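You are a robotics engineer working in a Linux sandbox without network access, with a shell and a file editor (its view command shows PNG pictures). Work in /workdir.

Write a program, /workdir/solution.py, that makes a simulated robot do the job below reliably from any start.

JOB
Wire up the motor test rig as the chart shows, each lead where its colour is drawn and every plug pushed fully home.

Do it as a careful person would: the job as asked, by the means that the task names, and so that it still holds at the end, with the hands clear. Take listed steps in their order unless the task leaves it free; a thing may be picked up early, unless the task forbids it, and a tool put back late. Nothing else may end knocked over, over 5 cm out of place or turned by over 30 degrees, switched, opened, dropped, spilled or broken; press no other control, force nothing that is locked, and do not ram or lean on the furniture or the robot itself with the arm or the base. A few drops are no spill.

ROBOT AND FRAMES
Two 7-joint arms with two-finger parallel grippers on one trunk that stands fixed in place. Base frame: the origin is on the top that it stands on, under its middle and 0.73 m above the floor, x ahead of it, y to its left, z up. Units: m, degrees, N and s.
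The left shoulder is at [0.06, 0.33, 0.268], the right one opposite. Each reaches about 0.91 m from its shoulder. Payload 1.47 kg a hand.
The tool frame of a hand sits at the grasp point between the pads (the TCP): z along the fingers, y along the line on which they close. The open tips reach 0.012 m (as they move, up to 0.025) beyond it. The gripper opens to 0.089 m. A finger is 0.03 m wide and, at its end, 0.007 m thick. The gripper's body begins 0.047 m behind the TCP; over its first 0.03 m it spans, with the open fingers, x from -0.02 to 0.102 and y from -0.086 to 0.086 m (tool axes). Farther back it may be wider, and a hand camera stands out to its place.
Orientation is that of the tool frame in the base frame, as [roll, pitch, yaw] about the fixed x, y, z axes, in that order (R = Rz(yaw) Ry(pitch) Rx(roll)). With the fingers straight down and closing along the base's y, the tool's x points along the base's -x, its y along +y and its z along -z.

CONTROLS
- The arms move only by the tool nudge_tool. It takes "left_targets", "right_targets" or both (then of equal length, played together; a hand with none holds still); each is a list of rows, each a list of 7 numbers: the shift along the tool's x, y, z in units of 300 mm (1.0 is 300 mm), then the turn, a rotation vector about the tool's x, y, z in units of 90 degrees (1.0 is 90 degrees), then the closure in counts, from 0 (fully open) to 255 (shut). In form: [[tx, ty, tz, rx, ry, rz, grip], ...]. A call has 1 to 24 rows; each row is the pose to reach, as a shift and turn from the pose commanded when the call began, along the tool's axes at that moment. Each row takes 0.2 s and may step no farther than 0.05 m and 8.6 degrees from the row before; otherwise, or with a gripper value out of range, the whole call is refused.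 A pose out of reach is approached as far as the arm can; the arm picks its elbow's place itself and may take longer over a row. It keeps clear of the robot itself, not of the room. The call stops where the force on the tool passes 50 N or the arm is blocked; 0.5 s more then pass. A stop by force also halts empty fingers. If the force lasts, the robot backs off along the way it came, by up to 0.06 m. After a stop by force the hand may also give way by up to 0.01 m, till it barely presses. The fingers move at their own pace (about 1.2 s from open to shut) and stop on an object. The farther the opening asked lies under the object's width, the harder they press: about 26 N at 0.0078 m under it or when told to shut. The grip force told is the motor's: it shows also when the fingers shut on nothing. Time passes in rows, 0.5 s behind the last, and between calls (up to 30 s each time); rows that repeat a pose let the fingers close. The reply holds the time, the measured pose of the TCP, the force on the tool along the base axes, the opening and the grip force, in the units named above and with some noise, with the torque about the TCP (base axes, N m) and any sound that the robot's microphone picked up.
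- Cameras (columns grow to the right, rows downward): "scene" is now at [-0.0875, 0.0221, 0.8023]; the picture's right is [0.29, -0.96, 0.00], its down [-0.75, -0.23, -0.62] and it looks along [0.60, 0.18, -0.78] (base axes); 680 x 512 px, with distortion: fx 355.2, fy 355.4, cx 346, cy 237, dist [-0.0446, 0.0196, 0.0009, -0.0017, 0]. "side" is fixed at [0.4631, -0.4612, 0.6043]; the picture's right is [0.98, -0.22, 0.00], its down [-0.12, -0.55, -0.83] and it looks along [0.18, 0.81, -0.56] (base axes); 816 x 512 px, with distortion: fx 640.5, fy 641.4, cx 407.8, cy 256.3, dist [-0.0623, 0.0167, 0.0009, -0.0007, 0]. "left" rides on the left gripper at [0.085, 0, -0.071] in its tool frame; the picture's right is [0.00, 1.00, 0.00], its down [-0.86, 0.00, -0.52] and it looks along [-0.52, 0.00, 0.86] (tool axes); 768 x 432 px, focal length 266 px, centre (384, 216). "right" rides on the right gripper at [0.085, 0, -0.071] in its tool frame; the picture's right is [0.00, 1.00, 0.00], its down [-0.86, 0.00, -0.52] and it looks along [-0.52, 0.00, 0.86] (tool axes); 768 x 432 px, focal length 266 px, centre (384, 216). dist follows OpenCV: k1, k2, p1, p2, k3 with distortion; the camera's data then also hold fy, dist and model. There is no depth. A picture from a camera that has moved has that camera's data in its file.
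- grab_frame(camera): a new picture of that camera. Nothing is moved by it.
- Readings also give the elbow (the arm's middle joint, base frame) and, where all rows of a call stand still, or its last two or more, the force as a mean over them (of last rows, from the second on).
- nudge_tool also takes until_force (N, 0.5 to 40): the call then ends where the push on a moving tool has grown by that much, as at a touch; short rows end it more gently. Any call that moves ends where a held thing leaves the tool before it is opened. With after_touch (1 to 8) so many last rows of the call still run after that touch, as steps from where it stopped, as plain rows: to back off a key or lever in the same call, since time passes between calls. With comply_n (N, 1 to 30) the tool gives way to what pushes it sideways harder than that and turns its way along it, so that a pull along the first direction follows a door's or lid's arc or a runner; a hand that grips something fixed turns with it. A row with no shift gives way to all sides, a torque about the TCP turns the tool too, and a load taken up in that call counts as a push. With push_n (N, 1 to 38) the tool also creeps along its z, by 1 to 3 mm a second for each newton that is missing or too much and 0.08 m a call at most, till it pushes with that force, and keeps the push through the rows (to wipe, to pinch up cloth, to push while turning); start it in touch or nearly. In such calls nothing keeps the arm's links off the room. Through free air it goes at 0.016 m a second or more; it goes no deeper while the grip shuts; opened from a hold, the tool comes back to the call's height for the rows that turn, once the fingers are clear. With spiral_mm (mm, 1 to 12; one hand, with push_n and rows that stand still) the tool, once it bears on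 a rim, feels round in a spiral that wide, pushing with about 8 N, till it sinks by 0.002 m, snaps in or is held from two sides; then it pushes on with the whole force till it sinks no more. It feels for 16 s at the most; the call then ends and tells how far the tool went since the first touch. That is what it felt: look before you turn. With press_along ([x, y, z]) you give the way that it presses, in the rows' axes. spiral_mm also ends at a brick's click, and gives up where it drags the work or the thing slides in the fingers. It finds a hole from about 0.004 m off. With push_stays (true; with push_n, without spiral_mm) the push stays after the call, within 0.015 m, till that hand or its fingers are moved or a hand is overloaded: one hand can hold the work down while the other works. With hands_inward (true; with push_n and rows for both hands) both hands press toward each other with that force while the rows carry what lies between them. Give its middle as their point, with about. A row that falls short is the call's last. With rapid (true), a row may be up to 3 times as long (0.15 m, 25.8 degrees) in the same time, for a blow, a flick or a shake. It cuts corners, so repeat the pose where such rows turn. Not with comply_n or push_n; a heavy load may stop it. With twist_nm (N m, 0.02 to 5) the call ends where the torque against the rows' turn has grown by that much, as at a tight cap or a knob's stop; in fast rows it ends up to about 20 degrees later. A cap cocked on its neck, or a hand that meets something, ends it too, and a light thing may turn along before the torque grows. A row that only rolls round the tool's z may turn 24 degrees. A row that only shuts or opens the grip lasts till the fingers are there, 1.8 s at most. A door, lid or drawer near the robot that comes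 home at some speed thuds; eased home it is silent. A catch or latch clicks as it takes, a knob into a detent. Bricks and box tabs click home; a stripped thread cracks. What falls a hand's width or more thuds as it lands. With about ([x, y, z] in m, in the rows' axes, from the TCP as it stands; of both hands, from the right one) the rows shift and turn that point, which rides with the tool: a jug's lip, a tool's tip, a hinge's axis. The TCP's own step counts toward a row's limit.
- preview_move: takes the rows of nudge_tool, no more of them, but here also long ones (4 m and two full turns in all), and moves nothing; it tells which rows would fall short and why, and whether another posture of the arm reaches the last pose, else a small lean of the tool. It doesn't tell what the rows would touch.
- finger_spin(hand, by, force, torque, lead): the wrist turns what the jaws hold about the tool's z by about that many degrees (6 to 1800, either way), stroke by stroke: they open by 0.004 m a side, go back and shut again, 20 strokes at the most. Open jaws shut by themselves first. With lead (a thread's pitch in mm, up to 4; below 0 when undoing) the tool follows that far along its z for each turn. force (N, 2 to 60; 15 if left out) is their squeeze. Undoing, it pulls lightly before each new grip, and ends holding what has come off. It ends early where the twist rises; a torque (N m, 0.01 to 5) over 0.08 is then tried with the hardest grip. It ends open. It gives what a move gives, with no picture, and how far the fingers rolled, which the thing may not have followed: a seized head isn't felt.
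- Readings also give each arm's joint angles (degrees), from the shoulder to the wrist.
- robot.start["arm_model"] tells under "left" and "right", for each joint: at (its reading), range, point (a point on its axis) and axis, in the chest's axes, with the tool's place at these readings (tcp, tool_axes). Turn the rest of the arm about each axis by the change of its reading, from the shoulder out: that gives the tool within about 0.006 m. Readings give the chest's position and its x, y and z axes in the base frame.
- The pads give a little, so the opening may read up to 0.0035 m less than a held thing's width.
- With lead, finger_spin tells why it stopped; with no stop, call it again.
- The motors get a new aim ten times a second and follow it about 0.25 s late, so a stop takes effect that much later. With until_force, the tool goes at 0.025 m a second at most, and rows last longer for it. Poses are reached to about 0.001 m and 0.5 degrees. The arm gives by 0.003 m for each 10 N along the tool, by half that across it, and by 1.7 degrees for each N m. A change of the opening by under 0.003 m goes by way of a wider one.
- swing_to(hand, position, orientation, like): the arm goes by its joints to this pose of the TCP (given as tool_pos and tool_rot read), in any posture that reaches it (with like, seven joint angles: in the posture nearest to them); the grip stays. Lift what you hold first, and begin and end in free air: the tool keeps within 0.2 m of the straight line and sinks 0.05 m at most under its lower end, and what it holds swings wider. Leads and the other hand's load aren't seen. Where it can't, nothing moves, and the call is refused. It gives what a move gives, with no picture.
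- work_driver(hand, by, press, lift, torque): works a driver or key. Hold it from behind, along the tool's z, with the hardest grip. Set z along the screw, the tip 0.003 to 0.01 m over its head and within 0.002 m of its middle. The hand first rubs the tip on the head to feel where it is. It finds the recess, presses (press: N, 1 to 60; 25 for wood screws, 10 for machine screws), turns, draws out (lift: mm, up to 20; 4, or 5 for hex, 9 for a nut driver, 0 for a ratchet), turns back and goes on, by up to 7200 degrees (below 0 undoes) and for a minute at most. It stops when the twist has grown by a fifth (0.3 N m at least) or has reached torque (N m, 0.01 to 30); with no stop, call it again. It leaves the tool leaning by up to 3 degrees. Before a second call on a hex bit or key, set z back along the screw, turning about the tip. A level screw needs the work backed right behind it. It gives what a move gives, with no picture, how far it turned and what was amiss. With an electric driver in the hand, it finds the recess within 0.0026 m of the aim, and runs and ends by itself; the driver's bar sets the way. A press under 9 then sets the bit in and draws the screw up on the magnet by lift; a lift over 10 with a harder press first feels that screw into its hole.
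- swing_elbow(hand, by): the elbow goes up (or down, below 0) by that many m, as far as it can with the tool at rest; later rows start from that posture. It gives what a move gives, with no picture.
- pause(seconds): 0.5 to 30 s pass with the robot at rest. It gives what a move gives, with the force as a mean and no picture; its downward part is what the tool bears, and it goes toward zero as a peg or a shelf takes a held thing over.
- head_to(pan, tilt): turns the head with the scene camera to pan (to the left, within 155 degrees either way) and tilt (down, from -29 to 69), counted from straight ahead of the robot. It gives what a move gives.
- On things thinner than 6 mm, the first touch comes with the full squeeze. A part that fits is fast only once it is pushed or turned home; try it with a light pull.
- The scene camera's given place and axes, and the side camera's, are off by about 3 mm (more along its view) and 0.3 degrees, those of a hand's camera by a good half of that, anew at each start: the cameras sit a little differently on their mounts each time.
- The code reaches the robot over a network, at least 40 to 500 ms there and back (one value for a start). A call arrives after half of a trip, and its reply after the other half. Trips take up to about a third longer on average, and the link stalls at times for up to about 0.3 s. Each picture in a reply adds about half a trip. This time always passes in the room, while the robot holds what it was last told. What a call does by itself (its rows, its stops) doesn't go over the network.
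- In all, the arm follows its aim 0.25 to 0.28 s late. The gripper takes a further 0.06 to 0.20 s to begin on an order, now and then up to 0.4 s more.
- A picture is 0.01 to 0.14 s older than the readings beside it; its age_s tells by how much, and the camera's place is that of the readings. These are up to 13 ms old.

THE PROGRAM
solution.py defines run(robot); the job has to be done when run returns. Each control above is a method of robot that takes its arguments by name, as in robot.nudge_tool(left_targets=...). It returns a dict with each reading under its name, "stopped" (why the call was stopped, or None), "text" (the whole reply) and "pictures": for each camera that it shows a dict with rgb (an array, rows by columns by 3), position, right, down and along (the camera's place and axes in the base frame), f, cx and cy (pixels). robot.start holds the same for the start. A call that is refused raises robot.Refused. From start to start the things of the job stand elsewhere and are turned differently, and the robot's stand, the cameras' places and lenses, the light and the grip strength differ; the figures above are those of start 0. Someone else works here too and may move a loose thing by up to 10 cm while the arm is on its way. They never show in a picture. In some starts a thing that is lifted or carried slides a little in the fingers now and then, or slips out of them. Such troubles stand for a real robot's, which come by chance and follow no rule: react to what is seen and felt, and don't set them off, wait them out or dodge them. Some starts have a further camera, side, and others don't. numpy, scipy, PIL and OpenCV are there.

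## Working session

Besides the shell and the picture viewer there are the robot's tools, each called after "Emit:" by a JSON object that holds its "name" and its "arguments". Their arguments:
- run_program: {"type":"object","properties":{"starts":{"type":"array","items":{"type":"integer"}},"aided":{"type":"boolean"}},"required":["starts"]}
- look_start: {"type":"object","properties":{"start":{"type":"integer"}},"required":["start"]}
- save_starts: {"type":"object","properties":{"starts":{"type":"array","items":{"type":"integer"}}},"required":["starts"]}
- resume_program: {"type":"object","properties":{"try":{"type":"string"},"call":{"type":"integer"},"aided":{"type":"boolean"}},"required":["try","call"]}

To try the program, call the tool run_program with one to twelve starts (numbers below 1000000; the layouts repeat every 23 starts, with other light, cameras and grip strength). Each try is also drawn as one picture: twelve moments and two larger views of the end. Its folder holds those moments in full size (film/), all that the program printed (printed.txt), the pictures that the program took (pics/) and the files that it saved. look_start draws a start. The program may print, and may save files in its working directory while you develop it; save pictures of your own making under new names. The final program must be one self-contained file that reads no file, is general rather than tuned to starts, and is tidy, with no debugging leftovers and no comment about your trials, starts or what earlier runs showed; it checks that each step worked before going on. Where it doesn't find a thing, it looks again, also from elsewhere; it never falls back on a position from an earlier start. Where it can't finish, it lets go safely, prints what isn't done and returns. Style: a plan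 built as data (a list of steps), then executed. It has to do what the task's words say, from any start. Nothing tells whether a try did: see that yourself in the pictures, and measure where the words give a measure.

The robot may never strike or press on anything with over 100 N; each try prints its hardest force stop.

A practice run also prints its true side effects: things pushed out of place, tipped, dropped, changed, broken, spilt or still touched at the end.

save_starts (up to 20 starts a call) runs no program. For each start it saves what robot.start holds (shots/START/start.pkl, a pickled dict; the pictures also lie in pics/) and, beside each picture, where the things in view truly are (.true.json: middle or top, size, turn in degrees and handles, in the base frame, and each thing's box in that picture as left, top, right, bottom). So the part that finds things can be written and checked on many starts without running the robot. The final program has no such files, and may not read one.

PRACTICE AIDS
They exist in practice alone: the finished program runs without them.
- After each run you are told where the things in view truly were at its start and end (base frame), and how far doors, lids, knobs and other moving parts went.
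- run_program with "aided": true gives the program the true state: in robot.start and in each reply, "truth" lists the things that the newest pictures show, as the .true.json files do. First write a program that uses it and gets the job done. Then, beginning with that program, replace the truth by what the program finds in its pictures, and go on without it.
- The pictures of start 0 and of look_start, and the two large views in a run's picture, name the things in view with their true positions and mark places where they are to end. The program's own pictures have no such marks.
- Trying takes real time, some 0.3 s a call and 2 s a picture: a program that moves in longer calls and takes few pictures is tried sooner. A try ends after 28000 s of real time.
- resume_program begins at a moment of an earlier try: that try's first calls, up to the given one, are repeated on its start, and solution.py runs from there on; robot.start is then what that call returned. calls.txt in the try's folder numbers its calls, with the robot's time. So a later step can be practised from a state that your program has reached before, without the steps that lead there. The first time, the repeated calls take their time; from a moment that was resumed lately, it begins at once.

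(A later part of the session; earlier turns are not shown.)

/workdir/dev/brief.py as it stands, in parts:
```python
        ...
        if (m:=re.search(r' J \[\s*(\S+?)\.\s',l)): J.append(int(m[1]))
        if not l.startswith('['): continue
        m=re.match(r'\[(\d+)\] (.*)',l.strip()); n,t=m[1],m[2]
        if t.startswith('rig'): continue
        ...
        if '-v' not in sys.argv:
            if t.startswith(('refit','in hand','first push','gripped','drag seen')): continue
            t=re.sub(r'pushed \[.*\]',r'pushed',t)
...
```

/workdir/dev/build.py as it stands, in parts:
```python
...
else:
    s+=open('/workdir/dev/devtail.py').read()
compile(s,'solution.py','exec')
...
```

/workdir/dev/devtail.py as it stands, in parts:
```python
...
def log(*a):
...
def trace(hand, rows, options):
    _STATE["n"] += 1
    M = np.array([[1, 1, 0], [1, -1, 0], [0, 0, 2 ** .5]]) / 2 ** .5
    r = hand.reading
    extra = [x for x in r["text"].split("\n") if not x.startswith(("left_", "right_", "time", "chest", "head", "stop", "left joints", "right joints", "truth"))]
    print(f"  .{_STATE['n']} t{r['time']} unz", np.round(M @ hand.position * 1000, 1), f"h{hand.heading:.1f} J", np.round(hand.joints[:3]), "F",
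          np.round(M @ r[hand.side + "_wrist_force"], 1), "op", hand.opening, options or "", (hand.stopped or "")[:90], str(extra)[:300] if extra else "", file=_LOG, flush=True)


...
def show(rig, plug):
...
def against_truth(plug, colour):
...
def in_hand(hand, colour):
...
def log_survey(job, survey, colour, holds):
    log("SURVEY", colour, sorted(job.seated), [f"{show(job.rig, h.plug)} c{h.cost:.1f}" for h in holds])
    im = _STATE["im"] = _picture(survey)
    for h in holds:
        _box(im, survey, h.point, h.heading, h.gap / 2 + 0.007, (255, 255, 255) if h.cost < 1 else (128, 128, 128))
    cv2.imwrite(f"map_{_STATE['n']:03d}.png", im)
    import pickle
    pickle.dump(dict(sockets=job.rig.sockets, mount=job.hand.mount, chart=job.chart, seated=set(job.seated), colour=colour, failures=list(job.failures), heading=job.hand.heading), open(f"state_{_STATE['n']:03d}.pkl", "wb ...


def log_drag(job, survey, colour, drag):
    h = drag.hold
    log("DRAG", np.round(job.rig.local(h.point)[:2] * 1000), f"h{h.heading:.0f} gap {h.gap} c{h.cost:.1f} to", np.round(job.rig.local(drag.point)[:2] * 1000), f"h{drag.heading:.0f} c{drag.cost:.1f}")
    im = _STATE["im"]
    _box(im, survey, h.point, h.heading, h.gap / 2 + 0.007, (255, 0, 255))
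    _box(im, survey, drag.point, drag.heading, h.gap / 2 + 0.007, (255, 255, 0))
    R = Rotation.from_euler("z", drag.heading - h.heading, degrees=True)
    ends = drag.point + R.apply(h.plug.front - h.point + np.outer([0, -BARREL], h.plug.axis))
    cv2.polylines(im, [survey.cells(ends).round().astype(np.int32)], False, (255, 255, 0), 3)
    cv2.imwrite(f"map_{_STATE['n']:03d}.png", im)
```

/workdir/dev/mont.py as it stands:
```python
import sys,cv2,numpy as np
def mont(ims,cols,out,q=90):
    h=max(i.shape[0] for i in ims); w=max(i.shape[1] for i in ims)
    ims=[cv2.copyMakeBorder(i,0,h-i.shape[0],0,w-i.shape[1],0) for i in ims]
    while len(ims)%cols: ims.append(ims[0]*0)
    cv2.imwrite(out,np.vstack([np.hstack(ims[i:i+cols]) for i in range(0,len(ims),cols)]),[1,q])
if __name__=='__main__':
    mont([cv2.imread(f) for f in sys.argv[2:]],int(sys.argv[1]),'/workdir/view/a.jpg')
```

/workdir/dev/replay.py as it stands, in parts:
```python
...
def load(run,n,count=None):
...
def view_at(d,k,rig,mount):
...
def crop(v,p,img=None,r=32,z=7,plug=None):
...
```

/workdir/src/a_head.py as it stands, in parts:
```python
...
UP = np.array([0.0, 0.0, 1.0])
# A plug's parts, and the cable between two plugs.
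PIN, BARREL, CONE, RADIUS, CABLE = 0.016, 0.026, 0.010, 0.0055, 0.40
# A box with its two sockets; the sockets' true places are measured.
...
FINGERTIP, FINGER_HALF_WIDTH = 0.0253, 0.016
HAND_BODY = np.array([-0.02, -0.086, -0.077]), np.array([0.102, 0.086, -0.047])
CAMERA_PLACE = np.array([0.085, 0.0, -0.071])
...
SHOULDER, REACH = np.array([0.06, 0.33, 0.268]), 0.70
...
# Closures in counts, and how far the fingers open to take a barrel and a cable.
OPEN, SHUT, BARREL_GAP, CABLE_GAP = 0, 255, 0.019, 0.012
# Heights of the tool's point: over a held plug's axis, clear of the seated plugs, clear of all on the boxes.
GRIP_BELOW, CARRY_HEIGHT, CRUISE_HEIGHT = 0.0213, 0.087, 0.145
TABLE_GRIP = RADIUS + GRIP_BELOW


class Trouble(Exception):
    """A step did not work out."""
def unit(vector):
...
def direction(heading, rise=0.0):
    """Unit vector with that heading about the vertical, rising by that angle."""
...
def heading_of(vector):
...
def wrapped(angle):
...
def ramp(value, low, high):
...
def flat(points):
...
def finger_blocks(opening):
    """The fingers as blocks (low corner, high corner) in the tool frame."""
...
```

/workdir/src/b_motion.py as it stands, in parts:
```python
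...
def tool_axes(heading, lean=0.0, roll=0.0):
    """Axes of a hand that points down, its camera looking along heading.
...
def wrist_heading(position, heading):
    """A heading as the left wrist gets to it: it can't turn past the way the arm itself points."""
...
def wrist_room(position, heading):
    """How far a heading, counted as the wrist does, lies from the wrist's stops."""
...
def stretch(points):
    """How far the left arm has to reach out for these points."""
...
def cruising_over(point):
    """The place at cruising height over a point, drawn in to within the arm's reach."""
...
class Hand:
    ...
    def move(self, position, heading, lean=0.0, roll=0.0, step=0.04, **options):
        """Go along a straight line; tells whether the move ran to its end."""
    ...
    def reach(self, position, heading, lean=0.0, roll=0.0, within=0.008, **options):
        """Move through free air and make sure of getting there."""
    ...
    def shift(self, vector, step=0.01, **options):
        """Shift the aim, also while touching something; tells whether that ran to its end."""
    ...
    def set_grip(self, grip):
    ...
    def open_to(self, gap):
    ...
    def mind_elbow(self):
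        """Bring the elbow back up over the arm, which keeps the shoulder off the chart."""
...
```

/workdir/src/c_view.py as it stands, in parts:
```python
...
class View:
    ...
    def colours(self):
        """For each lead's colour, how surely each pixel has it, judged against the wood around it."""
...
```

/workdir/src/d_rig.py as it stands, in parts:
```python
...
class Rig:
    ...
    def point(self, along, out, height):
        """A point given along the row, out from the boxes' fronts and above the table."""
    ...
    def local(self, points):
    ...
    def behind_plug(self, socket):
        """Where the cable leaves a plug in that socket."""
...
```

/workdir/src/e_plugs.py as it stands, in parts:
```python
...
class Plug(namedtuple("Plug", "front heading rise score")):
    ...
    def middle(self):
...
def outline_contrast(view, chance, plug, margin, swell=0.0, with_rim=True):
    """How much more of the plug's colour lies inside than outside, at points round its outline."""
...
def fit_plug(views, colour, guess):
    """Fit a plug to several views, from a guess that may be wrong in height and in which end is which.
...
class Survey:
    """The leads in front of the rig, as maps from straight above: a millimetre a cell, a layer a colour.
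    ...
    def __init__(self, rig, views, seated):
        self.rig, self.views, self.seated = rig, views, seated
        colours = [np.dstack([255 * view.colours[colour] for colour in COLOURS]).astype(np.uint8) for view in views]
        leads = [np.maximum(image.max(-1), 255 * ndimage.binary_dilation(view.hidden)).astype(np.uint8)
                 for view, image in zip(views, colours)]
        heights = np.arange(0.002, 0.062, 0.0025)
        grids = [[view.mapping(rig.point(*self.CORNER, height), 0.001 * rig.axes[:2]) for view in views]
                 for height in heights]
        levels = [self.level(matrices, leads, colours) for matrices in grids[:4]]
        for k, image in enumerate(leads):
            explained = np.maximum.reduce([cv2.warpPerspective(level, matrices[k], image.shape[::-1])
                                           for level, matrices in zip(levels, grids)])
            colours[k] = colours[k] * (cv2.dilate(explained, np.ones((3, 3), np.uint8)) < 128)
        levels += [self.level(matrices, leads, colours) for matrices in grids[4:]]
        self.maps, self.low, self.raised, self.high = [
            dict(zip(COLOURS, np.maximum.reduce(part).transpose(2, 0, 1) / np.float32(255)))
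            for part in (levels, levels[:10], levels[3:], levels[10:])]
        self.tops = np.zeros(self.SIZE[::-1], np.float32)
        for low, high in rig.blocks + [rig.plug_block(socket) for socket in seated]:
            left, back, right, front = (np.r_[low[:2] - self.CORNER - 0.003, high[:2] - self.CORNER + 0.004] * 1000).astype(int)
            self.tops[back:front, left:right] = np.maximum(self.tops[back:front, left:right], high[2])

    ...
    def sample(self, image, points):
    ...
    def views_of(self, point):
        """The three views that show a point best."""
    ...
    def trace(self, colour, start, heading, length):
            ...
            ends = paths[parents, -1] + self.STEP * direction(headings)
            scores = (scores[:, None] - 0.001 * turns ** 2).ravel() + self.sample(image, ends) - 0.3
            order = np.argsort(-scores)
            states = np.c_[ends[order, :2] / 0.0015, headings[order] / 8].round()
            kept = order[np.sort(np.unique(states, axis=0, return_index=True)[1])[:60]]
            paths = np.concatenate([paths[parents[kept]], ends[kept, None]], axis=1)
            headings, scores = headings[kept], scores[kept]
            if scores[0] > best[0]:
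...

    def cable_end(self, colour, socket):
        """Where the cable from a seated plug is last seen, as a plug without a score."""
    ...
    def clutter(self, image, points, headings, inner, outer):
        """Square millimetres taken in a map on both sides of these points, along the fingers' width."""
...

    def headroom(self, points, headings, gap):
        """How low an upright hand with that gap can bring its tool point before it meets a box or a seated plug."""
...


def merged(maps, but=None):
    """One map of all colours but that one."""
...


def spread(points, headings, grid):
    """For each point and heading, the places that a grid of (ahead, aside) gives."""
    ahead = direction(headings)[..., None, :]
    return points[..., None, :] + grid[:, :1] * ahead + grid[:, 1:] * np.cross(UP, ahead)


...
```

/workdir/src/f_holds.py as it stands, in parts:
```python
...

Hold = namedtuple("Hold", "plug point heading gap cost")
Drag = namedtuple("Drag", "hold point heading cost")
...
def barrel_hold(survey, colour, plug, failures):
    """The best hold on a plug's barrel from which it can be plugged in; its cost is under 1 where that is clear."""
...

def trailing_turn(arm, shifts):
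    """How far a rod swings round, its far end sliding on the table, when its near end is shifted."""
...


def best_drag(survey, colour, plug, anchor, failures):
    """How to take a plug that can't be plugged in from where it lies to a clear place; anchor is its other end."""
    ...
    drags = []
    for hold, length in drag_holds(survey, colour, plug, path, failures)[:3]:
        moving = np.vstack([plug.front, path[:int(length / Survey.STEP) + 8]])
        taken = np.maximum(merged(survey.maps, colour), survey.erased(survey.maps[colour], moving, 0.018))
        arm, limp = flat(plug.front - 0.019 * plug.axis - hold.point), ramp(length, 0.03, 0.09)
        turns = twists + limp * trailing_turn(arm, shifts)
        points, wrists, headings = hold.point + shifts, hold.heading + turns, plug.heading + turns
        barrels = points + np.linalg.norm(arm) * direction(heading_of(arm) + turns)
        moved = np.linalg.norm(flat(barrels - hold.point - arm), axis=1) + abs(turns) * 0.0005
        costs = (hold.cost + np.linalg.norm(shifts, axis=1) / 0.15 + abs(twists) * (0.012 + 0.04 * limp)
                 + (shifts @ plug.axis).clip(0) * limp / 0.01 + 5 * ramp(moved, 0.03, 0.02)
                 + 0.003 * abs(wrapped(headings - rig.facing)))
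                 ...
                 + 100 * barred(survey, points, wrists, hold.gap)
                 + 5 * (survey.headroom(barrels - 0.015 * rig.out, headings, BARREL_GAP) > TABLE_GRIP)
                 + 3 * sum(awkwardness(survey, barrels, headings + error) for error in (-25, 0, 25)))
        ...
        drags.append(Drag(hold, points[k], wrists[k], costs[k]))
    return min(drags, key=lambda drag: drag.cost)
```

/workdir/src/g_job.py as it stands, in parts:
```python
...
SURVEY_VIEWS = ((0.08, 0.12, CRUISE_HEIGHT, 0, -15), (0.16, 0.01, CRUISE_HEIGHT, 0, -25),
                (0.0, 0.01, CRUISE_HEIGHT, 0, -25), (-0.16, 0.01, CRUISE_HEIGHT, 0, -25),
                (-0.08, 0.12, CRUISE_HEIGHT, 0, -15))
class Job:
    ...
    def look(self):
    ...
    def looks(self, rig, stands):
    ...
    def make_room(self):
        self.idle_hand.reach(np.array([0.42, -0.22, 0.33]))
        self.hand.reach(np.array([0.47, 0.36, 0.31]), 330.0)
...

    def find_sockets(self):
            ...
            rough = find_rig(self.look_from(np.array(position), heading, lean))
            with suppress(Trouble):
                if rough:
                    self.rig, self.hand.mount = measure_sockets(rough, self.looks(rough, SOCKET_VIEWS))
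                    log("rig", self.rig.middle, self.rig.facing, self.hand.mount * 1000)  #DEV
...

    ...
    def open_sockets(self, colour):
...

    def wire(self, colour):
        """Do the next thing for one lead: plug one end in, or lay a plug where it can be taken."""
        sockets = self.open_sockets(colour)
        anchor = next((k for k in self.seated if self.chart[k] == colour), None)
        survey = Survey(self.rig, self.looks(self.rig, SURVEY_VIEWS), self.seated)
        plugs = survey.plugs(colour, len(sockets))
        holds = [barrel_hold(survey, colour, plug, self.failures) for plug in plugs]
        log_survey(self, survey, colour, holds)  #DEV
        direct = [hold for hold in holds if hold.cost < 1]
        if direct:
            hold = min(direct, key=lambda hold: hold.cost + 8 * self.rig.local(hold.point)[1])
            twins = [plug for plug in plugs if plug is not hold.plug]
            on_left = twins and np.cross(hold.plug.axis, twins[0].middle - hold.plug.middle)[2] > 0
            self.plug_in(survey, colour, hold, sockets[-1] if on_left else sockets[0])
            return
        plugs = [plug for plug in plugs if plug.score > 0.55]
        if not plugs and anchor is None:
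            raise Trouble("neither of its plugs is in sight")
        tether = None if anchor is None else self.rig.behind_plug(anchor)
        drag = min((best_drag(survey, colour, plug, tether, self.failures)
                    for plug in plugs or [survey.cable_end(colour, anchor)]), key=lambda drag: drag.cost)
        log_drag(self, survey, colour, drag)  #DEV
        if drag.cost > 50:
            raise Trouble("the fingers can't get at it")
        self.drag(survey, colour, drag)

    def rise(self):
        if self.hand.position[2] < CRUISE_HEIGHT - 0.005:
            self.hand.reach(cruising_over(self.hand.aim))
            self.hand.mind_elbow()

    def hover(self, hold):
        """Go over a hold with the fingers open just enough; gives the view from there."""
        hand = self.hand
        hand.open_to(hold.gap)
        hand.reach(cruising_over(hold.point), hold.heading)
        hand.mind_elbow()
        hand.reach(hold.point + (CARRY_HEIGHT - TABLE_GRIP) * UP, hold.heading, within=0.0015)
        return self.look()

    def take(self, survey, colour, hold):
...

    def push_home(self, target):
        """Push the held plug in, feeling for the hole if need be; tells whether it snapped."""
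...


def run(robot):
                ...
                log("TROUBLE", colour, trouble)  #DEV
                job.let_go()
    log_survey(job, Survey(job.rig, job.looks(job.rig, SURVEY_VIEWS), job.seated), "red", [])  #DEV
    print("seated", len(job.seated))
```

View /workdir/runs/015_start14/film.png

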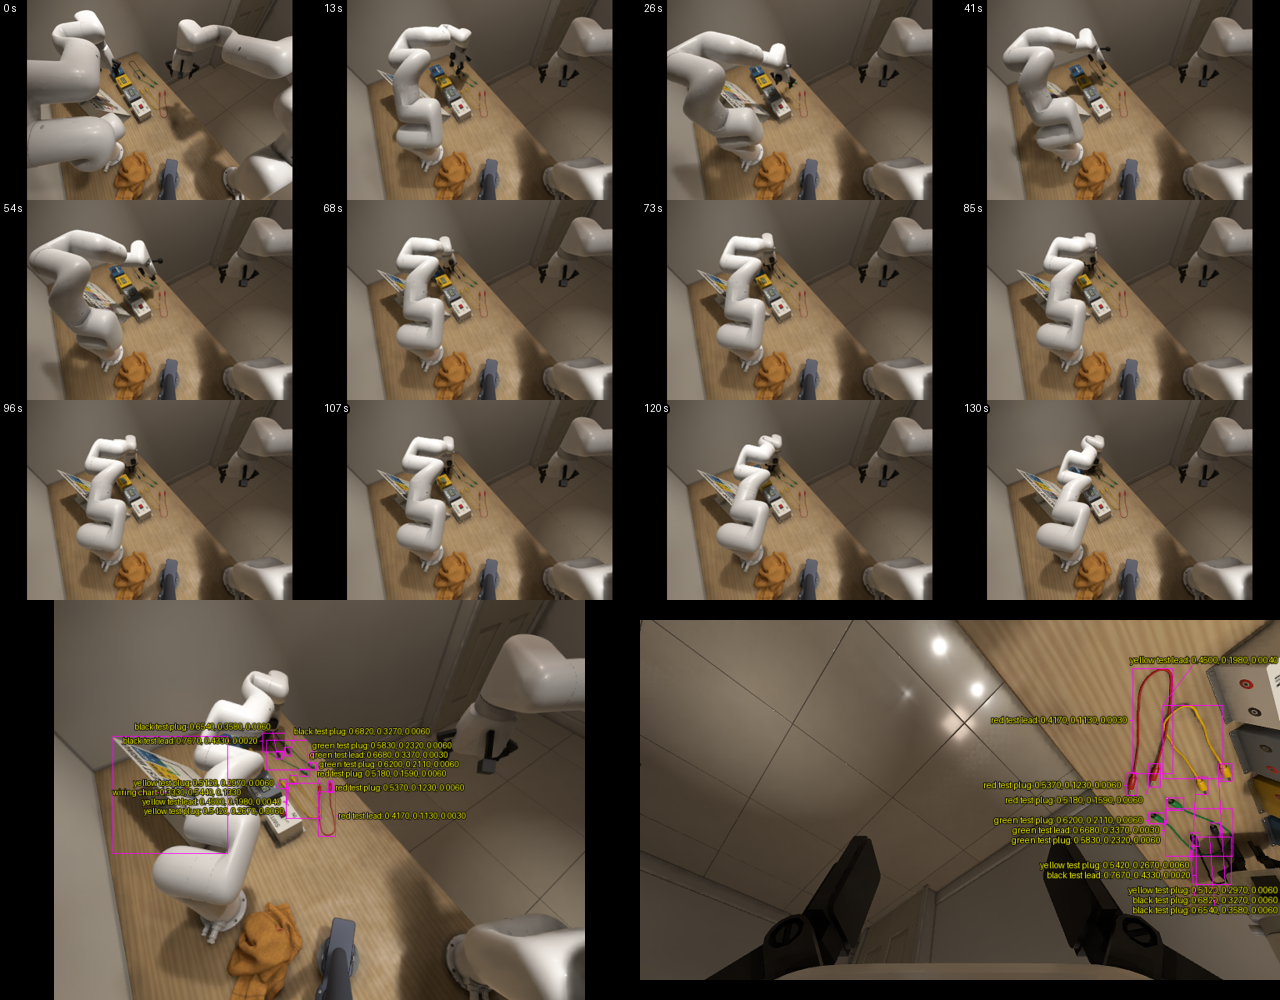

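```bash
cd /workdir
python3 - <<'E'
s=open('src/a_head.py').read()
s=s.replace("HAND_BODY = np.array([-0.02, -0.086, -0.077]), np.array([0.102, 0.086, -0.047])","HAND_BODY, WRIST = (np.array([-0.02, -0.064, -0.077]), np.array([0.102, 0.064, -0.047])), 0.27")
s=s.replace("BARREL_GAP, CABLE_GAP = 0, 255, 0.019, 0.012","BARREL_GAP, CABLE_GAP = 0, 255, 0.018, 0.012")
s=s.replace('''# Heights of the tool's point: over a held plug's axis, clear of the seated plugs, clear of all on the boxes.
GRIP_BELOW, CARRY_HEIGHT, CRUISE_HEIGHT = 0.0213, 0.087, 0.145
TABLE_GRIP = RADIUS + GRIP_BELOW
''','''# Heights of the tool's point: clear of the seated plugs, and clear of all on the boxes.
CARRY_HEIGHT, CRUISE_HEIGHT = 0.087, 0.145
''')
open('src/a_head.py','w').write(s)

s=open('src/e_plugs.py').read()
s=s.replace("np.r_[low[:2] - self.CORNER - 0.003, high[:2] - self.CORNER + 0.004]","np.r_[low[:2] - self.CORNER, high[:2] - self.CORNER + 0.002]")
a=s.index('    def headroom('); b=s.index('def merged(')
s=s[:a]+'''    def collides(self, points, headings, gap, roll=0.0):
        """Whether a hand with its tool point there would meet a box or a seated plug."""
        spots = [np.stack(np.meshgrid(*[np.linspace(a, b, int((b - a) / 0.01) + 2) for a, b in zip(low[:2], high[:2])],
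                                      high[2]), -1).reshape(-1, 3) for low, high in finger_blocks(gap) + [HAND_BODY]]
        spots = tool_axes(0.0, 0.0, roll).apply(np.vstack(spots))
        tops = self.sample(self.tops, spread(points, headings, spots))
        return (tops > np.maximum(points[..., 2:] + spots[:, 2], 0.001)).any(-1)


'''+s[b:]
s=s.replace("grid[:, 1:] * np.cross(UP, ahead)","grid[:, 1:2] * np.cross(UP, ahead)")
s=s.replace("kept = order[np.sort(np.unique(states, axis=0, return_index=True)[1])[:60]]\n","kept = order[np.sort(np.unique(states, axis=0, return_index=True)[1])[:60]]\n            kept = kept[scores[kept] > scores[kept[0]] - 1.2]\n")
s=s.replace("0.001 * turns ** 2","0.003 * turns ** 2")
open('src/e_plugs.py','w').write(s)

s=open('src/f_holds.py').read()
a=s.index('Hold = namedtuple'); b=s.index('def trailing_turn')
s=s[:a]+'''Hold = namedtuple("Hold", "plug behind point heading roll gap cost")
Drag = namedtuple("Drag", "hold point heading cost")


def awkwardness(survey, points, headings):
    """1 for each reason why a barrel lying there can't be taken and turned to the boxes without its cable wrapping."""
    wrist = wrist_heading(points, headings)
    return 1.0 * (wrist_room(points, wrist) < 9) + (abs(wrist - wrist_heading(points, survey.rig.facing)) > 185)


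def hand_axis(headings, roll):
    """The way from the tool's point up to the wrist."""
    return direction(headings - 90.0, 90.0 - roll)


def barred(survey, points, wrists, gap, roll=0.0):
    """Whether the hand can't get to these places, for the arm's reach, the wrist's stops or the boxes."""
    return ((stretch(points + WRIST * hand_axis(wrists, roll)) > REACH + 0.005) | (wrist_room(points, wrists) < 9)
            | survey.collides(points, wrists, gap, roll))


def mess_at(survey, maps, colour, points, headings, gap):
    """Square millimetres of leads under and between the fingers, besides what they are to hold."""
    return (survey.clutter(merged(maps, colour), points, headings, 0.0, gap / 2 + 0.008)
            + survey.clutter(maps[colour], points, headings, gap / 2 - 0.0012, gap / 2 + 0.008))


def dislike(points, failures):
    """A cost for holds near those that failed."""
    return sum(0.7 * (np.linalg.norm(flat(points - failure), axis=-1) < 0.014) for failure in failures)


def barrel_holds(survey, plug, behind, wrist, costs):
    """Holds at these distances behind a plug's front; the hand tips sideways to keep clear of the boxes."""
    spots, wrists = plug.front - behind[:, None] * plug.axis, np.full(len(behind), wrist)
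    for roll in (0, 5, -5, 9, -9, 12, -12, 15, -15):
        over = FINGERTIP - RADIUS + (BARREL_GAP / 2 + 0.007) * abs(np.tan(np.radians(roll)))
        points = spots + over * hand_axis(wrist, roll)
        totals = costs + (roll / 20) ** 2 + 100 * barred(survey, points, wrists, BARREL_GAP, roll)
        yield from (Hold(plug, *place, wrist, roll, BARREL_GAP, total) for *place, total in zip(behind, points, totals))


def cheapest(choices):
    return min(choices, key=lambda choice: choice.cost)


def plugging_hold(survey, colour, plug, failures):
    """The best hold on a plug's barrel from which it can be plugged in; its cost is under 1 where that is clear."""
    behind = np.arange(0.019, 0.0301, 0.0025)
    spots, wrist = plug.front - behind[:, None] * plug.axis, wrist_heading(plug.middle, plug.heading)
    costs = (mess_at(survey, survey.maps, colour, spots, wrist, BARREL_GAP) / 20 + (behind - behind[0]) / 0.03
             + 10 * awkwardness(survey, plug.middle, wrist) + dislike(spots, failures)
             + 10 * ramp(plug.score, 0.7, 0.55) + 3 * ramp(abs(plug.rise), 9, 20))
    return cheapest(barrel_holds(survey, plug, behind, wrist, costs))


def drag_holds(survey, colour, plug, path, failures):
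    """The best holds, either way round, on a plug and on the cable behind it."""
    holds = []
    for turn in (0, 180):
        behind = np.arange(0.007, 0.0321, 0.005)
        spots, wrist = plug.front - behind[:, None] * plug.axis, wrist_heading(plug.middle, plug.heading + turn)
        strewn = ramp(mess_at(survey, survey.maps, colour, spots, wrist, BARREL_GAP), 0, 20)
        costs = (mess_at(survey, survey.raised, colour, spots, wrist, BARREL_GAP) / 10 + strewn
                 + abs(behind - 0.017) / 0.03 + 10 * ramp(plug.score, 0.7, 0.5) + 3 * dislike(spots, failures))
        hold = cheapest(barrel_holds(survey, plug, behind, wrist, costs))
        if np.interp(hold.behind, behind, strewn) > 0.5 and not hold.roll:
            hold = hold._replace(point=hold.point + CABLE_THICKNESS * UP)
        inner = np.arange(4, len(path) - 3)
        behind = BARREL + CONE + Survey.STEP * inner
        points = (path[inner - 2] + path[inner] + path[inner + 2]) / 3 + FINGERTIP * UP
        wrists = wrist_heading(points, heading_of(path[inner - 3] - path[inner + 3]) + turn)
        costs = (mess_at(survey, survey.maps, colour, points, wrists, CABLE_GAP) / 10 + behind / 0.06
                 + 3 * ramp(survey.sample(survey.maps[colour], points), 0.7, 0.3) + 3 * dislike(points, failures)
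                 + 100 * barred(survey, points, wrists, CABLE_GAP))
        holds += [hold] + [Hold(plug, behind[k], points[k], wrists[k], 0, CABLE_GAP, costs[k]) for k in costs.argsort()[:1]]
    return sorted(holds, key=lambda hold: hold.cost + 0.002 * abs(hold.heading - survey.rig.facing))


'''+s[b:]
s=s.replace('''    for hold, length in drag_holds(survey, colour, plug, path, failures)[:3]:
''','''    for hold in drag_holds(survey, colour, plug, path, failures)[:3]:
        length, start = hold.behind, flat(hold.point - 0.022 * hand_axis(hold.heading, hold.roll)) + FINGERTIP * UP
''')
s=s.replace("flat(plug.front - 0.019 * plug.axis - hold.point)","flat(plug.front - 0.019 * plug.axis - start)")
s=s.replace("points, wrists, headings = hold.point + shifts,","points, wrists, headings = start + shifts,")
s=s.replace("flat(barrels - hold.point - arm)","flat(barrels - start - arm)")
s=s.replace("5 * (survey.headroom(barrels - 0.015 * rig.out, headings, BARREL_GAP) > TABLE_GRIP)","2 * survey.collides(barrels - 0.005 * rig.out, headings, BARREL_GAP)")
s=s.replace("abs(twists) * (0.012 + 0.04 * limp)","abs(twists) * (0.012 + 0.3 * limp ** 2)")
s=s.replace("(shifts @ plug.axis).clip(0) * limp / 0.01","(shifts @ unit(arm + 0.001 * plug.axis)).clip(0) * limp / 0.01")
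s=s.replace("return min(drags, key=lambda drag: drag.cost)","return cheapest(drags)")
open('src/f_holds.py','w').write(s)
s=open('src/a_head.py').read()
s=s.replace("PIN, BARREL, CONE, RADIUS, CABLE = 0.016, 0.026, 0.010, 0.0055, 0.40","PIN, BARREL, CONE, RADIUS = 0.016, 0.026, 0.010, 0.0055\nCABLE, CABLE_THICKNESS = 0.40, 0.0036")
open('src/a_head.py','w').write(s)

s=open('src/g_job.py').read()
s=s.replace("self.idle_hand.reach(np.array([0.42, -0.22, 0.33]))","self.idle_hand.reach(np.array([0.42, -0.22, 0.33]), self.idle_hand.heading)")
a=s.index('    def wire('); b=s.index('    def push_home(')
s=s[:a]+'''    def wire(self, colour):
        """Do the next thing for one lead: plug one end in, or lay a plug where it can be taken.

        The plug nearer to the boxes goes first, as the other one's cable would come to lie over it.
        """
        sockets = self.open_sockets(colour)
        anchor = next((k for k in self.seated if self.chart[k] == colour), None)
        survey = Survey(self.rig, self.looks(self.rig, SURVEY_VIEWS), self.seated)
        plugs = [plug for plug in survey.plugs(colour, len(sockets)) if plug.score > 0.55]
        plugs.sort(key=lambda plug: plug.middle @ self.rig.out)
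        holds = [plugging_hold(survey, colour, plug, self.failures) for plug in plugs]
        log_survey(self, survey, colour, holds)  #DEV
        for hold in holds:
            if hold.cost < 1:
                twins = [plug for plug in plugs if plug is not hold.plug]
                on_left = twins and np.cross(hold.plug.axis, twins[0].middle - hold.plug.middle)[2] > 0
                return self.plug_in(survey, colour, hold, sockets[-1] if on_left else sockets[0])
        if not plugs and anchor is None:
            raise Trouble("neither of its plugs is in sight")
        tether = None if anchor is None else self.rig.behind_plug(anchor)
        drag = cheapest(best_drag(survey, colour, plug, tether, self.failures)
                        for plug in plugs or [survey.cable_end(colour, anchor)])
        log_drag(self, survey, colour, drag)  #DEV
        if drag.cost > 50:
            raise Trouble("the fingers can't get at it")
        return self.drag(survey, colour, drag)

    def rise(self):
        if self.hand.position[2] < CRUISE_HEIGHT - 0.005:
            self.hand.reach(cruising_over(self.hand.aim), self.hand.heading)
            self.hand.mind_elbow()

    def hover(self, hold):
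        """Go over a hold with the fingers open just enough; gives the view from there."""
        hand, over = self.hand, hold.point + (CARRY_HEIGHT - FINGERTIP) * hand_axis(hold.heading, hold.roll)
        hand.open_to(hold.gap)
        hand.reach(cruising_over(over), hold.heading)
        hand.mind_elbow()
        hand.reach(over, hold.heading, roll=hold.roll, within=0.0015)
        return self.look()

    def take(self, survey, colour, hold):
        """From over a hold, go down, grip and lift; gives the tool's place at the grip."""
        hand, upward = self.hand, hand_axis(hold.heading, hold.roll)
        self.failures.append(hold.point)
        if hand.move(hold.point + 0.003 * upward, hold.heading, roll=hold.roll, step=0.02, until_force=3):
            hand.shift(-0.0045 * upward, step=0.001, until_force=2.5)
        if hand.position[2] > hold.point[2] + 0.0028:
            raise Trouble("something lies under the fingers")
        hand.set_grip(SHUT)
        place = hand.position
        log("gripped", round((place[2] - hold.point[2]) * 1000, 1), hand.opening)  #DEV
        self.check_hold(hold, "the fingers didn't close on what they should")
        back = -0.03 * direction(hold.plug.heading)
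        over = hold.plug.front + np.linspace(-BARREL, PIN, 15)[:, None] * hold.plug.axis
        covers = np.maximum(merged(survey.raised, colour), survey.high[colour] * (hold.plug.middle[2] < 0.015))
        if survey.sample(covers, over).max() > 0.55 and not barred(survey, place + back, hold.heading, hold.gap, hold.roll):
            hand.shift(0.002 * upward)
            hand.shift(back, until_force=4)
        hand.shift((CARRY_HEIGHT - FINGERTIP) * upward, step=0.015, until_force=5)
        if hand.stopped:
            raise Trouble("the lead is caught")
        self.check_hold(hold, "the lead slipped out of the fingers")
        self.failures.pop()
        return place

    def check_hold(self, hold, complaint):
        low, high = (0.0095, 0.0128) if hold.gap == BARREL_GAP else (0.0008, 0.0075)
        if not low < self.hand.opening < high:
            raise Trouble(complaint)

    def drag(self, survey, colour, drag):
        hand, hold = self.hand, drag.hold
        view = self.hover(hold)
        near = spread(flat(hold.point), hold.heading, np.c_[np.zeros(9), np.linspace(-0.004, 0.004, 9)])
        log("drag seen", view.sample(view.colours[colour], near + 0.003 * UP).max(), view.sample(view.hidden * 1.0, near).mean())  #DEV
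        self.take(survey, colour, hold)
        hand.move(flat(drag.point) + hand.aim[2] * UP, drag.heading, step=0.015, until_force=4)
        self.let_go()

    def let_go(self):
        """Lay down what the fingers hold, open them and rise."""
        hand = self.hand
        if hand.grip == SHUT:
            if hand.opening > 0.0008 and hand.position[2] > FINGERTIP + 0.006:
                hand.shift((FINGERTIP + 0.002 - hand.aim[2]) * UP, step=0.02, until_force=3)
            hand.open_to(np.clip(hand.opening + 0.007, CABLE_GAP, 0.03))
        if hand.position[2] < CARRY_HEIGHT:
            hand.shift((CARRY_HEIGHT - hand.position[2]) * hand_axis(hand.heading, hand.roll), step=0.02)
        self.rise()

    def plug_in(self, survey, colour, hold, socket):
        hand, rig = self.hand, self.rig
        view = self.hover(hold)
        plug = fit_plug(survey.views_of(hold.plug.middle) + [view], colour, hold.plug)
        seen = outline_contrast(view, view.colours[colour], plug, 0.002).mean()
        log("refit", show(rig, plug), round(seen, 2), against_truth(plug, colour))  #DEV
        if seen < 0.4 or np.linalg.norm(plug.front - hold.plug.front) > 0.004:
            raise Trouble("the plug isn't where it was")
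        hold = hold._replace(plug=plug, point=hold.point + plug.front - hold.plug.front,
                             heading=hold.heading + wrapped(plug.heading - hold.plug.heading))
        place = self.take(survey, colour, hold)
        lean = -plug.rise
        grip = tool_axes(hold.heading, 0.0, hold.roll).inv().apply(plug.front - place) * [1, 0, 1]
        target = rig.sockets[socket] - tool_axes(rig.facing, lean).apply(grip)
        hand.look(); log("in hand", in_hand(hand, colour), "believed", grip * 1000)  #DEV
        along, out, height = rig.local(hand.aim)
        if out < 0.065:
            hand.reach(rig.point(along, 0.07, height), hand.heading, step=0.02, until_force=5)
        facing = wrist_heading(target, rig.facing)
        hand.reach(rig.point(rig.local(target)[0], 0.07, CARRY_HEIGHT), facing, step=0.02, until_force=5)
        hand.look(); log("in hand", in_hand(hand, colour))  #DEV
        self.check_hold(hold, "the plug slipped out of the fingers")
        hand.reach(target + (PIN + 0.008) * rig.out, facing, lean, step=0.02, within=0.0008)
        if not self.push_home(target):
            hand.shift(hand.position + 0.025 * rig.out - hand.aim)
            hand.move(rig.point(rig.local(target)[0], 0.1, CARRY_HEIGHT), facing, step=0.02, until_force=5)
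            raise Trouble("the plug didn't snap home")
        self.seated.add(socket)
        log("SEATED", socket)  #DEV
        hand.shift(0.8 * (hand.position - hand.aim))
        hand.open_to(BARREL_GAP)
        hand.shift(hand.position + 0.005 * rig.out - hand.aim, step=0.02)
        self.rise()

'''+s[b:]
s=s.replace('''                job.let_go()
''','''                with suppress(Trouble):
                    job.let_go()
''')
open('src/g_job.py','w').write(s)
s=open('dev/devtail.py').read()
s=s.replace('''c{h.cost:.1f}" for h in holds])''','''c{h.cost:.1f}" + (f" R{h.roll}" if h.roll else "") for h in holds])''').replace('gap {h.gap} c','b{h.behind*1000:.0f} R{h.roll} c')
s=s.replace('''np.round(hand.joints[:3]), "F"''','''np.round(hand.joints[:4]), "F"''')
open('dev/devtail.py','w').write(s)
for f in ('dev/t_drag.py','dev/t_fit.py'):
    s=open(f).read().replace('barrel_hold(','plugging_hold('); open(f,'w').write(s)
s=open('dev/brief.py').read()
s=s.replace("        if not l.startswith('['): continue\n","        if 'leant' in l or 'passed its limit' in l or 'blocked' in l or 'thud' in l: out+=' | !!'+l.split()[0]+' '+re.search(r'the \\w+ [\\w ]*leant[^\\]]*|passed its limit|blocked|thud',l)[0]\n        if not l.startswith('['): continue\n")
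s=s.replace("'drag seen')","'drag seen','pushed')")
open('dev/brief.py','w').write(s)
E
grep -n "TABLE_GRIP\|GRIP_BELOW\|headroom" src/*; python3 dev/build.py; python3 dev/t_drag.py 2 012_start0:35 012_start3:40 012_start3:40:yellow 013_start8:121 012_start14:39:black 012_start14:39:yellow
```

```text
1207 lines
14.4 12.4 11.0 9.1 12.2 10.8 
[0] SURVEY green [] ['(110,36,5.5 h214 r0.0 s0.96) c0.5 R-12', '(101,78,5.5 h214 r0.0 s0.95) c2.0']
[0] DRAG [118.  81.] h214 b17 R0 c1.0 to [106. 168.] h214 c1.8
[0] SURVEY green [] ['(114,75,5.5 h241 r0.0 s0.98) c0.0', '(102,34,5.5 h241 r0.0 s0.96) c100.0']
[0] DRAG [118.  30.] h61 b17 R0 c100.0 to [81. 92.] h61 c100.8
[0] SURVEY yellow [] ['(-44,85,5.5 h50 r0.0 s1.00) c0.0', '(-49,44,5.5 h48 r0.0 s0.98) c0.2 R9']
[0] SURVEY green [5] ['(42,64,5.5 h218 r0.0 s1.00) c0.1 R-5']
[0] SURVEY black [] ['(84,135,5.5 h223 r0.0 s0.89) c1.6', '(85,93,5.5 h222 r0.0 s0.89) c0.8']
[0] DRAG [ 91. 136.] h223 b7 R0 c0.6 to [116. 173.] h223 c1.7
[0] SURVEY yellow [] ['(-39,80,5.5 h45 r0.0 s1.00) c0.0', '(-39,37,5.5 h48 r0.0 s0.90) c0.6 R15']
```

Emit:
{"name": "run_program", "arguments": {"starts": [14,8,0], "aided": true}}

```text
start 14: the program ran to its end; ended at 676 s after 427 calls; force stops 0; side effects: none; picture: runs/016_start14/film.png
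truly, at the start (base frame, m): red test lead middle [0.417, 0.113, 0.003]; red test plug middle [0.537, 0.123, 0.006], turned -155.0 degrees; red test plug middle [0.518, 0.159, 0.006], turned 11.0 degrees; yellow test lead middle [0.45, 0.198, 0.004]; yellow test plug middle [0.542, 0.267, 0.006], turned -49.0 degrees; yellow test plug middle [0.512, 0.297, 0.006], turned -51.0 degrees; green test lead middle [0.668, 0.337, 0.003]; green test plug middle [0.62, 0.211, 0.006], turned 60.0 degrees; green test plug middle [0.583, 0.232, 0.006], turned 90.0 degrees; black test lead middle [0.767, 0.433, 0.002]; black test plug middle [0.682, 0.327, 0.006], turned 62.0 degrees; black test plug middle [0.654, 0.358, 0.006], turned 60.0 degrees; wiring chart middle [0.329, 0.534, 0.133], turned 61.0 degrees
truly, at the end (base frame, m): red test lead middle [0.497, 0.182, 0.021]; red test plug middle [0.498, 0.321, 0.042], turned -161.0 degrees; red test plug middle [0.364, 0.187, 0.042], turned -170.0 degrees; yellow test lead middle [0.456, 0.192, 0.005]; yellow test plug middle [0.541, 0.267, 0.006], turned 139.0 degrees; yellow test plug middle [0.512, 0.297, 0.006], turned 143.0 degrees; green test lead middle [0.666, 0.343, 0.016]; green test plug middle [0.594, 0.417, 0.042], turned -128.0 degrees; green test plug middle [0.652, 0.475, 0.042], turned -134.0 degrees; black test lead middle [0.644, 0.327, 0.022]; black test plug middle [0.46, 0.283, 0.042], turned 90.0 degrees; black test plug middle [0.69, 0.513, 0.042], turned -137.0 degrees; wiring chart middle [0.329, 0.534, 0.133], turned 61.0 degrees
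seated 6

start 8: the program ran to its end; ended at 688 s after 375 calls; force stops 0; side effects: none; picture: runs/016_start8/film.png
truly, at the start (base frame, m): red test lead middle [0.465, 0.081, 0.002]; red test plug middle [0.559, 0.149, 0.006], turned -124.0 degrees; red test plug middle [0.529, 0.178, 0.006], turned -166.0 degrees; yellow test lead middle [0.472, 0.207, 0.002]; yellow test plug middle [0.565, 0.276, 0.006], turned -116.0 degrees; yellow test plug middle [0.534, 0.305, 0.006], turned -147.0 degrees; green test lead middle [0.708, 0.438, 0.003]; green test plug middle [0.636, 0.323, 0.006], turned -131.0 degrees; green test plug middle [0.604, 0.35, 0.006], turned 56.0 degrees; black test lead middle [0.686, 0.34, 0.003]; black test plug middle [0.657, 0.207, 0.006], turned 145.0 degrees; black test plug middle [0.618, 0.223, 0.006], turned 147.0 degrees; wiring chart middle [0.351, 0.545, 0.133], turned 47.0 degrees
truly, at the end (base frame, m): red test lead middle [0.502, 0.186, 0.024]; red test plug middle [0.498, 0.321, 0.042], turned -138.0 degrees; red test plug middle [0.363, 0.187, 0.042], turned 127.0 degrees; yellow test lead middle [0.547, 0.233, 0.022]; yellow test plug middle [0.556, 0.379, 0.042], turned -174.0 degrees; yellow test plug middle [0.402, 0.225, 0.042], turned -138.0 degrees; green test lead middle [0.707, 0.377, 0.016]; green test plug middle [0.594, 0.417, 0.042], turned 31.0 degrees; green test plug middle [0.652, 0.475, 0.042], turned 43.0 degrees; black test lead middle [0.647, 0.333, 0.023]; black test plug middle [0.46, 0.283, 0.042], turned -153.0 degrees; black test plug middle [0.69, 0.513, 0.042], turned 103.0 degrees; wiring chart middle [0.351, 0.545, 0.133], turned 47.0 degrees
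seated 8

start 0: the program ran to its end; ended at 780 s after 466 calls; force stops 0; side effects: none; picture: runs/016_start0/film.png
truly, at the start (base frame, m): red test lead middle [0.423, 0.081, 0.005]; red test plug middle [0.536, 0.098, 0.006], turned 176.0 degrees; red test plug middle [0.525, 0.139, 0.006], turned -154.0 degrees; yellow test lead middle [0.427, 0.08, 0.004]; yellow test plug middle [0.483, 0.181, 0.006], turned 73.0 degrees; yellow test plug middle [0.444, 0.195, 0.006], turned -176.0 degrees; green test lead middle [0.719, 0.436, 0.002]; green test plug middle [0.619, 0.345, 0.006], turned 50.0 degrees; green test plug middle [0.596, 0.38, 0.006], turned 33.0 degrees; black test lead middle [0.638, 0.324, 0.002]; black test plug middle [0.561, 0.225, 0.006], turned 84.0 degrees; black test plug middle [0.524, 0.245, 0.006], turned 44.0 degrees; wiring chart middle [0.337, 0.504, 0.133], turned 46.0 degrees
truly, at the end (base frame, m): red test lead middle [0.466, 0.149, 0.023]; red test plug middle [0.462, 0.286, 0.042], turned -138.0 degrees; red test plug middle [0.328, 0.151, 0.042], turned -136.0 degrees; yellow test lead middle [0.513, 0.212, 0.019]; yellow test plug middle [0.521, 0.344, 0.042], turned -121.0 degrees; yellow test plug middle [0.366, 0.189, 0.042], turned -113.0 degrees; green test lead middle [0.685, 0.323, 0.02]; green test plug middle [0.559, 0.382, 0.042], turned -144.0 degrees; green test plug middle [0.617, 0.44, 0.042], turned 45.0 degrees; black test lead middle [0.576, 0.311, 0.033]; black test plug middle [0.424, 0.247, 0.042], turned -135.0 degrees; black test plug middle [0.655, 0.478, 0.042], turned 50.0 degrees; wiring chart middle [0.337, 0.504, 0.133], turned 46.0 degrees
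seated 8
```

```bash
cd /workdir; python3 dev/brief.py 016; grep -h "refit" runs/016_start14/log.txt | cut -c1-150 | head -8
```

```text
== 016_start0
35 green [] [(110,36 h213 s0.95) c0.5 R-12, (102,78 h215 s0.95) c2.4] | SEATED 6
69 green [6] [(102,78 h215 s0.97) c1.9] | DRAG [119. 81.] h215 b17 R0 c1.0 to [106. 168.] h215 c1.8
97 green [6] [(88,166 h215 s1.00) c0.0] | SEATED 5
132 yellow [5, 6] [(-110,57 h71 s0.99) c0.0, (-91,95 h66 s0.99) c0.0] | SEATED 1
163 yellow [1, 5, 6] [(-93,96 h70 s0.98) c0.0] | SEATED 4
195 black [1, 4, 5, 6] [(-36,85 h241 s0.83) c0.0, (-23,126 h242 s0.92) c2.7] | SEATED 7
231 black [1, 4, 5, 6, 7] [(-37,113 h214 s0.74) c12.0] | DRAG [ 34. 124.] h218 b72 R0 c1.2 to [ 84. 174.] h200 c1.9
259 black [1, 4, 5, 6, 7] [(31,130 h173 s0.97) c0.0] | SEATED 2
290 red [1, 2, 4, 5, 6, 7] [(-91,113 h31 s0.63) c11.8, (-18,140,5.9 h14 r-7.6 s0.61) c21.6] | DRAG [-153. 95.] h207 b64 R0 c1.1 to [-228. 83.] h211 c2.3
320 red [1, 2, 4, 5, 6, 7] [(-96,104,8.9 h33 r1.0 s0.94) c6.9, (-72,121 h34 s0.94) c7.4] | DRAG [-166. 104.] h218 b96 R0 c1.6 to [-216. 179.] h261 c2.4
350 red [1, 2, 4, 5, 6, 7] [(-103,100,8.5 h55 r0.9 s1.00) c3.0, (-136,123 h89 s0.98) c0.0] | SEATED 3
380 red [1, 2, 3, 4, 5, 6, 7] [(-103,100,8.1 h54 r1.0 s1.00) c2.3] | DRAG [-119. 103.] h54 b17 R0 c1.0 to [-182. 116.] h54 c1.7 | TROUBLE red something lies under the fingers
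401 red [1, 2, 3, 4, 5, 6, 7] [(-121,69 h137 s1.00) c2.6] | DRAG [-113. 136.] h165 b68 R0 c1.1 to [-176. 173.] h134 c1.7
431 red [1, 2, 3, 4, 5, 6, 7] [(-171,109 h126 s1.00) c0.0] | SEATED 0
466 red [0, 1, 2, 3, 4, 5, 6, 7] []
J1 range -52 18
== 016_start14
39 green [] [(-52,136 h241 s1.00) c0.0, (-42,177 h241 s1.00) c0.0] | SEATED 6
80 green [6] [(-40,172 h221 s1.00) c0.0] | SEATED 5
116 yellow [5, 6] [(-39,37 h47 s0.87) c0.6 R15, (-39,80 h45 s1.00) c0.0] | TROUBLE yellow the plug isnt where it was
137 yellow [5, 6] [(-39,37 h47 s0.88) c0.6 R15, (-39,80 h45 s1.00) c0.0] | TROUBLE yellow the plug isnt where it was
157 yellow [5, 6] [(-38,37 h48 s0.93) c0.6 R15, (-39,80 h46 s1.00) c0.0] | TROUBLE yellow the plug isnt where it was
175 yellow [5, 6] [(-39,37 h47 s0.94) c0.6 R15, (-39,80 h45 s1.00) c0.0] | TROUBLE yellow the plug isnt where it was
193 yellow [5, 6] [(-38,37 h47 s0.87) c0.6 R15, (-39,80 h45 s1.00) c0.0] | TROUBLE yellow the plug isnt where it was
214 yellow [5, 6] [(-39,37 h48 s0.92) c0.6 R15, (-39,80 h46 s1.00) c0.0] | TROUBLE yellow the plug isnt where it was
237 yellow [5, 6] [(-38,37 h47 s0.89) c0.6 R15, (-39,80 h45 s1.00) c0.0] | TROUBLE yellow the plug isnt where it was
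257 black [5, 6] [(85,94 h222 s0.69) c3.3, (84,135 h223 s0.71) c9.0] | DRAG [137. 96.] h222 b52 R0 c0.9 to [162. 109.] h217 c2.1
286 black [5, 6] [(111,105 h220 s0.98) c0.0, (84,136 h223 s0.71) c7.2] | SEATED 7
325 black [5, 6, 7] [(90,131 h202 s0.88) c0.2] | SEATED 2
363 red [2, 5, 6, 7] [(-133,145 h11 s1.00) c0.0, (-145,184 h10 s1.00) c0.0] | SEATED 0
395 red [0, 2, 5, 6, 7] [(-145,184 h10 s1.00) c0.0] | SEATED 3
427 red [0, 2, 3, 5, 6, 7] []
J1 range -48 21
== 016_start8
35 green [] [(45,65 h229 s1.00) c0.1 R-5, (48,107 h228 s1.00) c1.0] | SEATED 6
71 green [6] [(49,107 h229 s1.00) c1.1] | DRAG [ 56. 107.] h49 b7 R0 c0.3 to [31. 82.] h49 c0.9
97 green [6] [(25,80 h216 s1.00) c0.0] | SEATED 5
132 yellow [5, 6] [(-18,47 h46 s1.00) c0.2 R9, (-16,89 h47 s0.99) c0.0] | SEATED 1
171 yellow [1, 5, 6] [(-85,92 h54 s0.98) c0.0] | SEATED 4
204 black [1, 4, 5, 6] [(-34,167 h245 s0.85) c0.0, (-19,204 h236 s0.75) c0.0] | SEATED 7
241 black [1, 4, 5, 6, 7] [(20,190 h237 s0.88) c0.0] | SEATED 2
275 red [1, 2, 4, 5, 6, 7] [(-111,133 h46 s0.80) c3.2, (-110,175 h46 s0.99) c0.0] | SEATED 3
309 red [1, 2, 3, 4, 5, 6, 7] [(-111,133 h47 s0.80) c3.5] | DRAG [-163. 136.] h62 b52 R0 c1.1 to [-200. 149.] h65 c1.6
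341 red [1, 2, 3, 4, 5, 6, 7] [(-161,113 h103 s0.99) c0.0] | SEATED 0
375 red [0, 1, 2, 3, 4, 5, 6, 7] []
J1 range -82 20
[45] refit (-52,136,5.5 h241 r0.0 s1.00) 1.0 err ahead -0.5 side 0.5 z -0.5 tilt 90 [0.0, 0.011]
[84] refit (-39,172,5.5 h221 r0.0 s1.00) 1.0 err ahead 0.2 side -0.3 z -0.5 tilt 90 [0.0, 0.011]
[121] refit (-39,37,5.5 h47 r0.0 s0.71) 0.24 err ahead -0.9 side -0.3 z -0.5 tilt 90 [0.0, 0.011]
[142] refit (-38,37,5.5 h47 r0.0 s0.74) 0.29 err ahead -0.7 side -0.3 z -0.5 tilt 90 [0.0, 0.011]
[163] refit (-38,37,5.5 h48 r0.0 s0.76) 0.29 err ahead -0.5 side -0.0 z -0.5 tilt 90 [0.0, 0.011]
[181] refit (-39,37,5.5 h47 r0.0 s0.76) 0.27 err ahead -0.9 side -0.4 z -0.5 tilt 90 [0.0, 0.011]
[199] refit (-38,37,5.5 h48 r0.0 s0.71) 0.31 err ahead -0.6 side -0.4 z -0.5 tilt 90 [0.0, 0.011]
[221] refit (-38,37,5.5 h48 r0.0 s0.76) 0.29 err ahead -0.7 side 0.1 z -0.5 tilt 90 [0.0, 0.011]
```

```bash
cd /workdir; cat > dev/t_hover.py <<'E'
# usage: run:state:colour:index:look
exec(open('/workdir/dev/replay.py').read())
ims=[]
for a in sys.argv[1:]:
    run,n,c,k,m=a.split(':'); j,vs=load(run,int(n))
    S=Survey(j.rig,vs,j.seated); p=sorted(S.plugs(c,2),key=lambda p:p.middle@j.rig.out)[int(k)]; print(show(j.rig,p))
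    V=S.views_of(p.middle)[1:]+[view_at(j.dir,int(m),j.rig,j.hand.mount)]
    ims+=[crop(v,p.middle,r=42,z=3,plug=p) for v in V]+[crop(v,p.middle,v.colours[c]*0.7+v.hidden*0.3,r=42,z=3,plug=p) for v in V]
mont(ims,6,'/workdir/view/b.jpg')
E
python3 dev/t_hover.py 016_start14:116:yellow:0:121; python3 dev/maps.py 2 016_start0:195-466
```

```text
(-39,37,5.5 h47 r0.0 s0.87)
```

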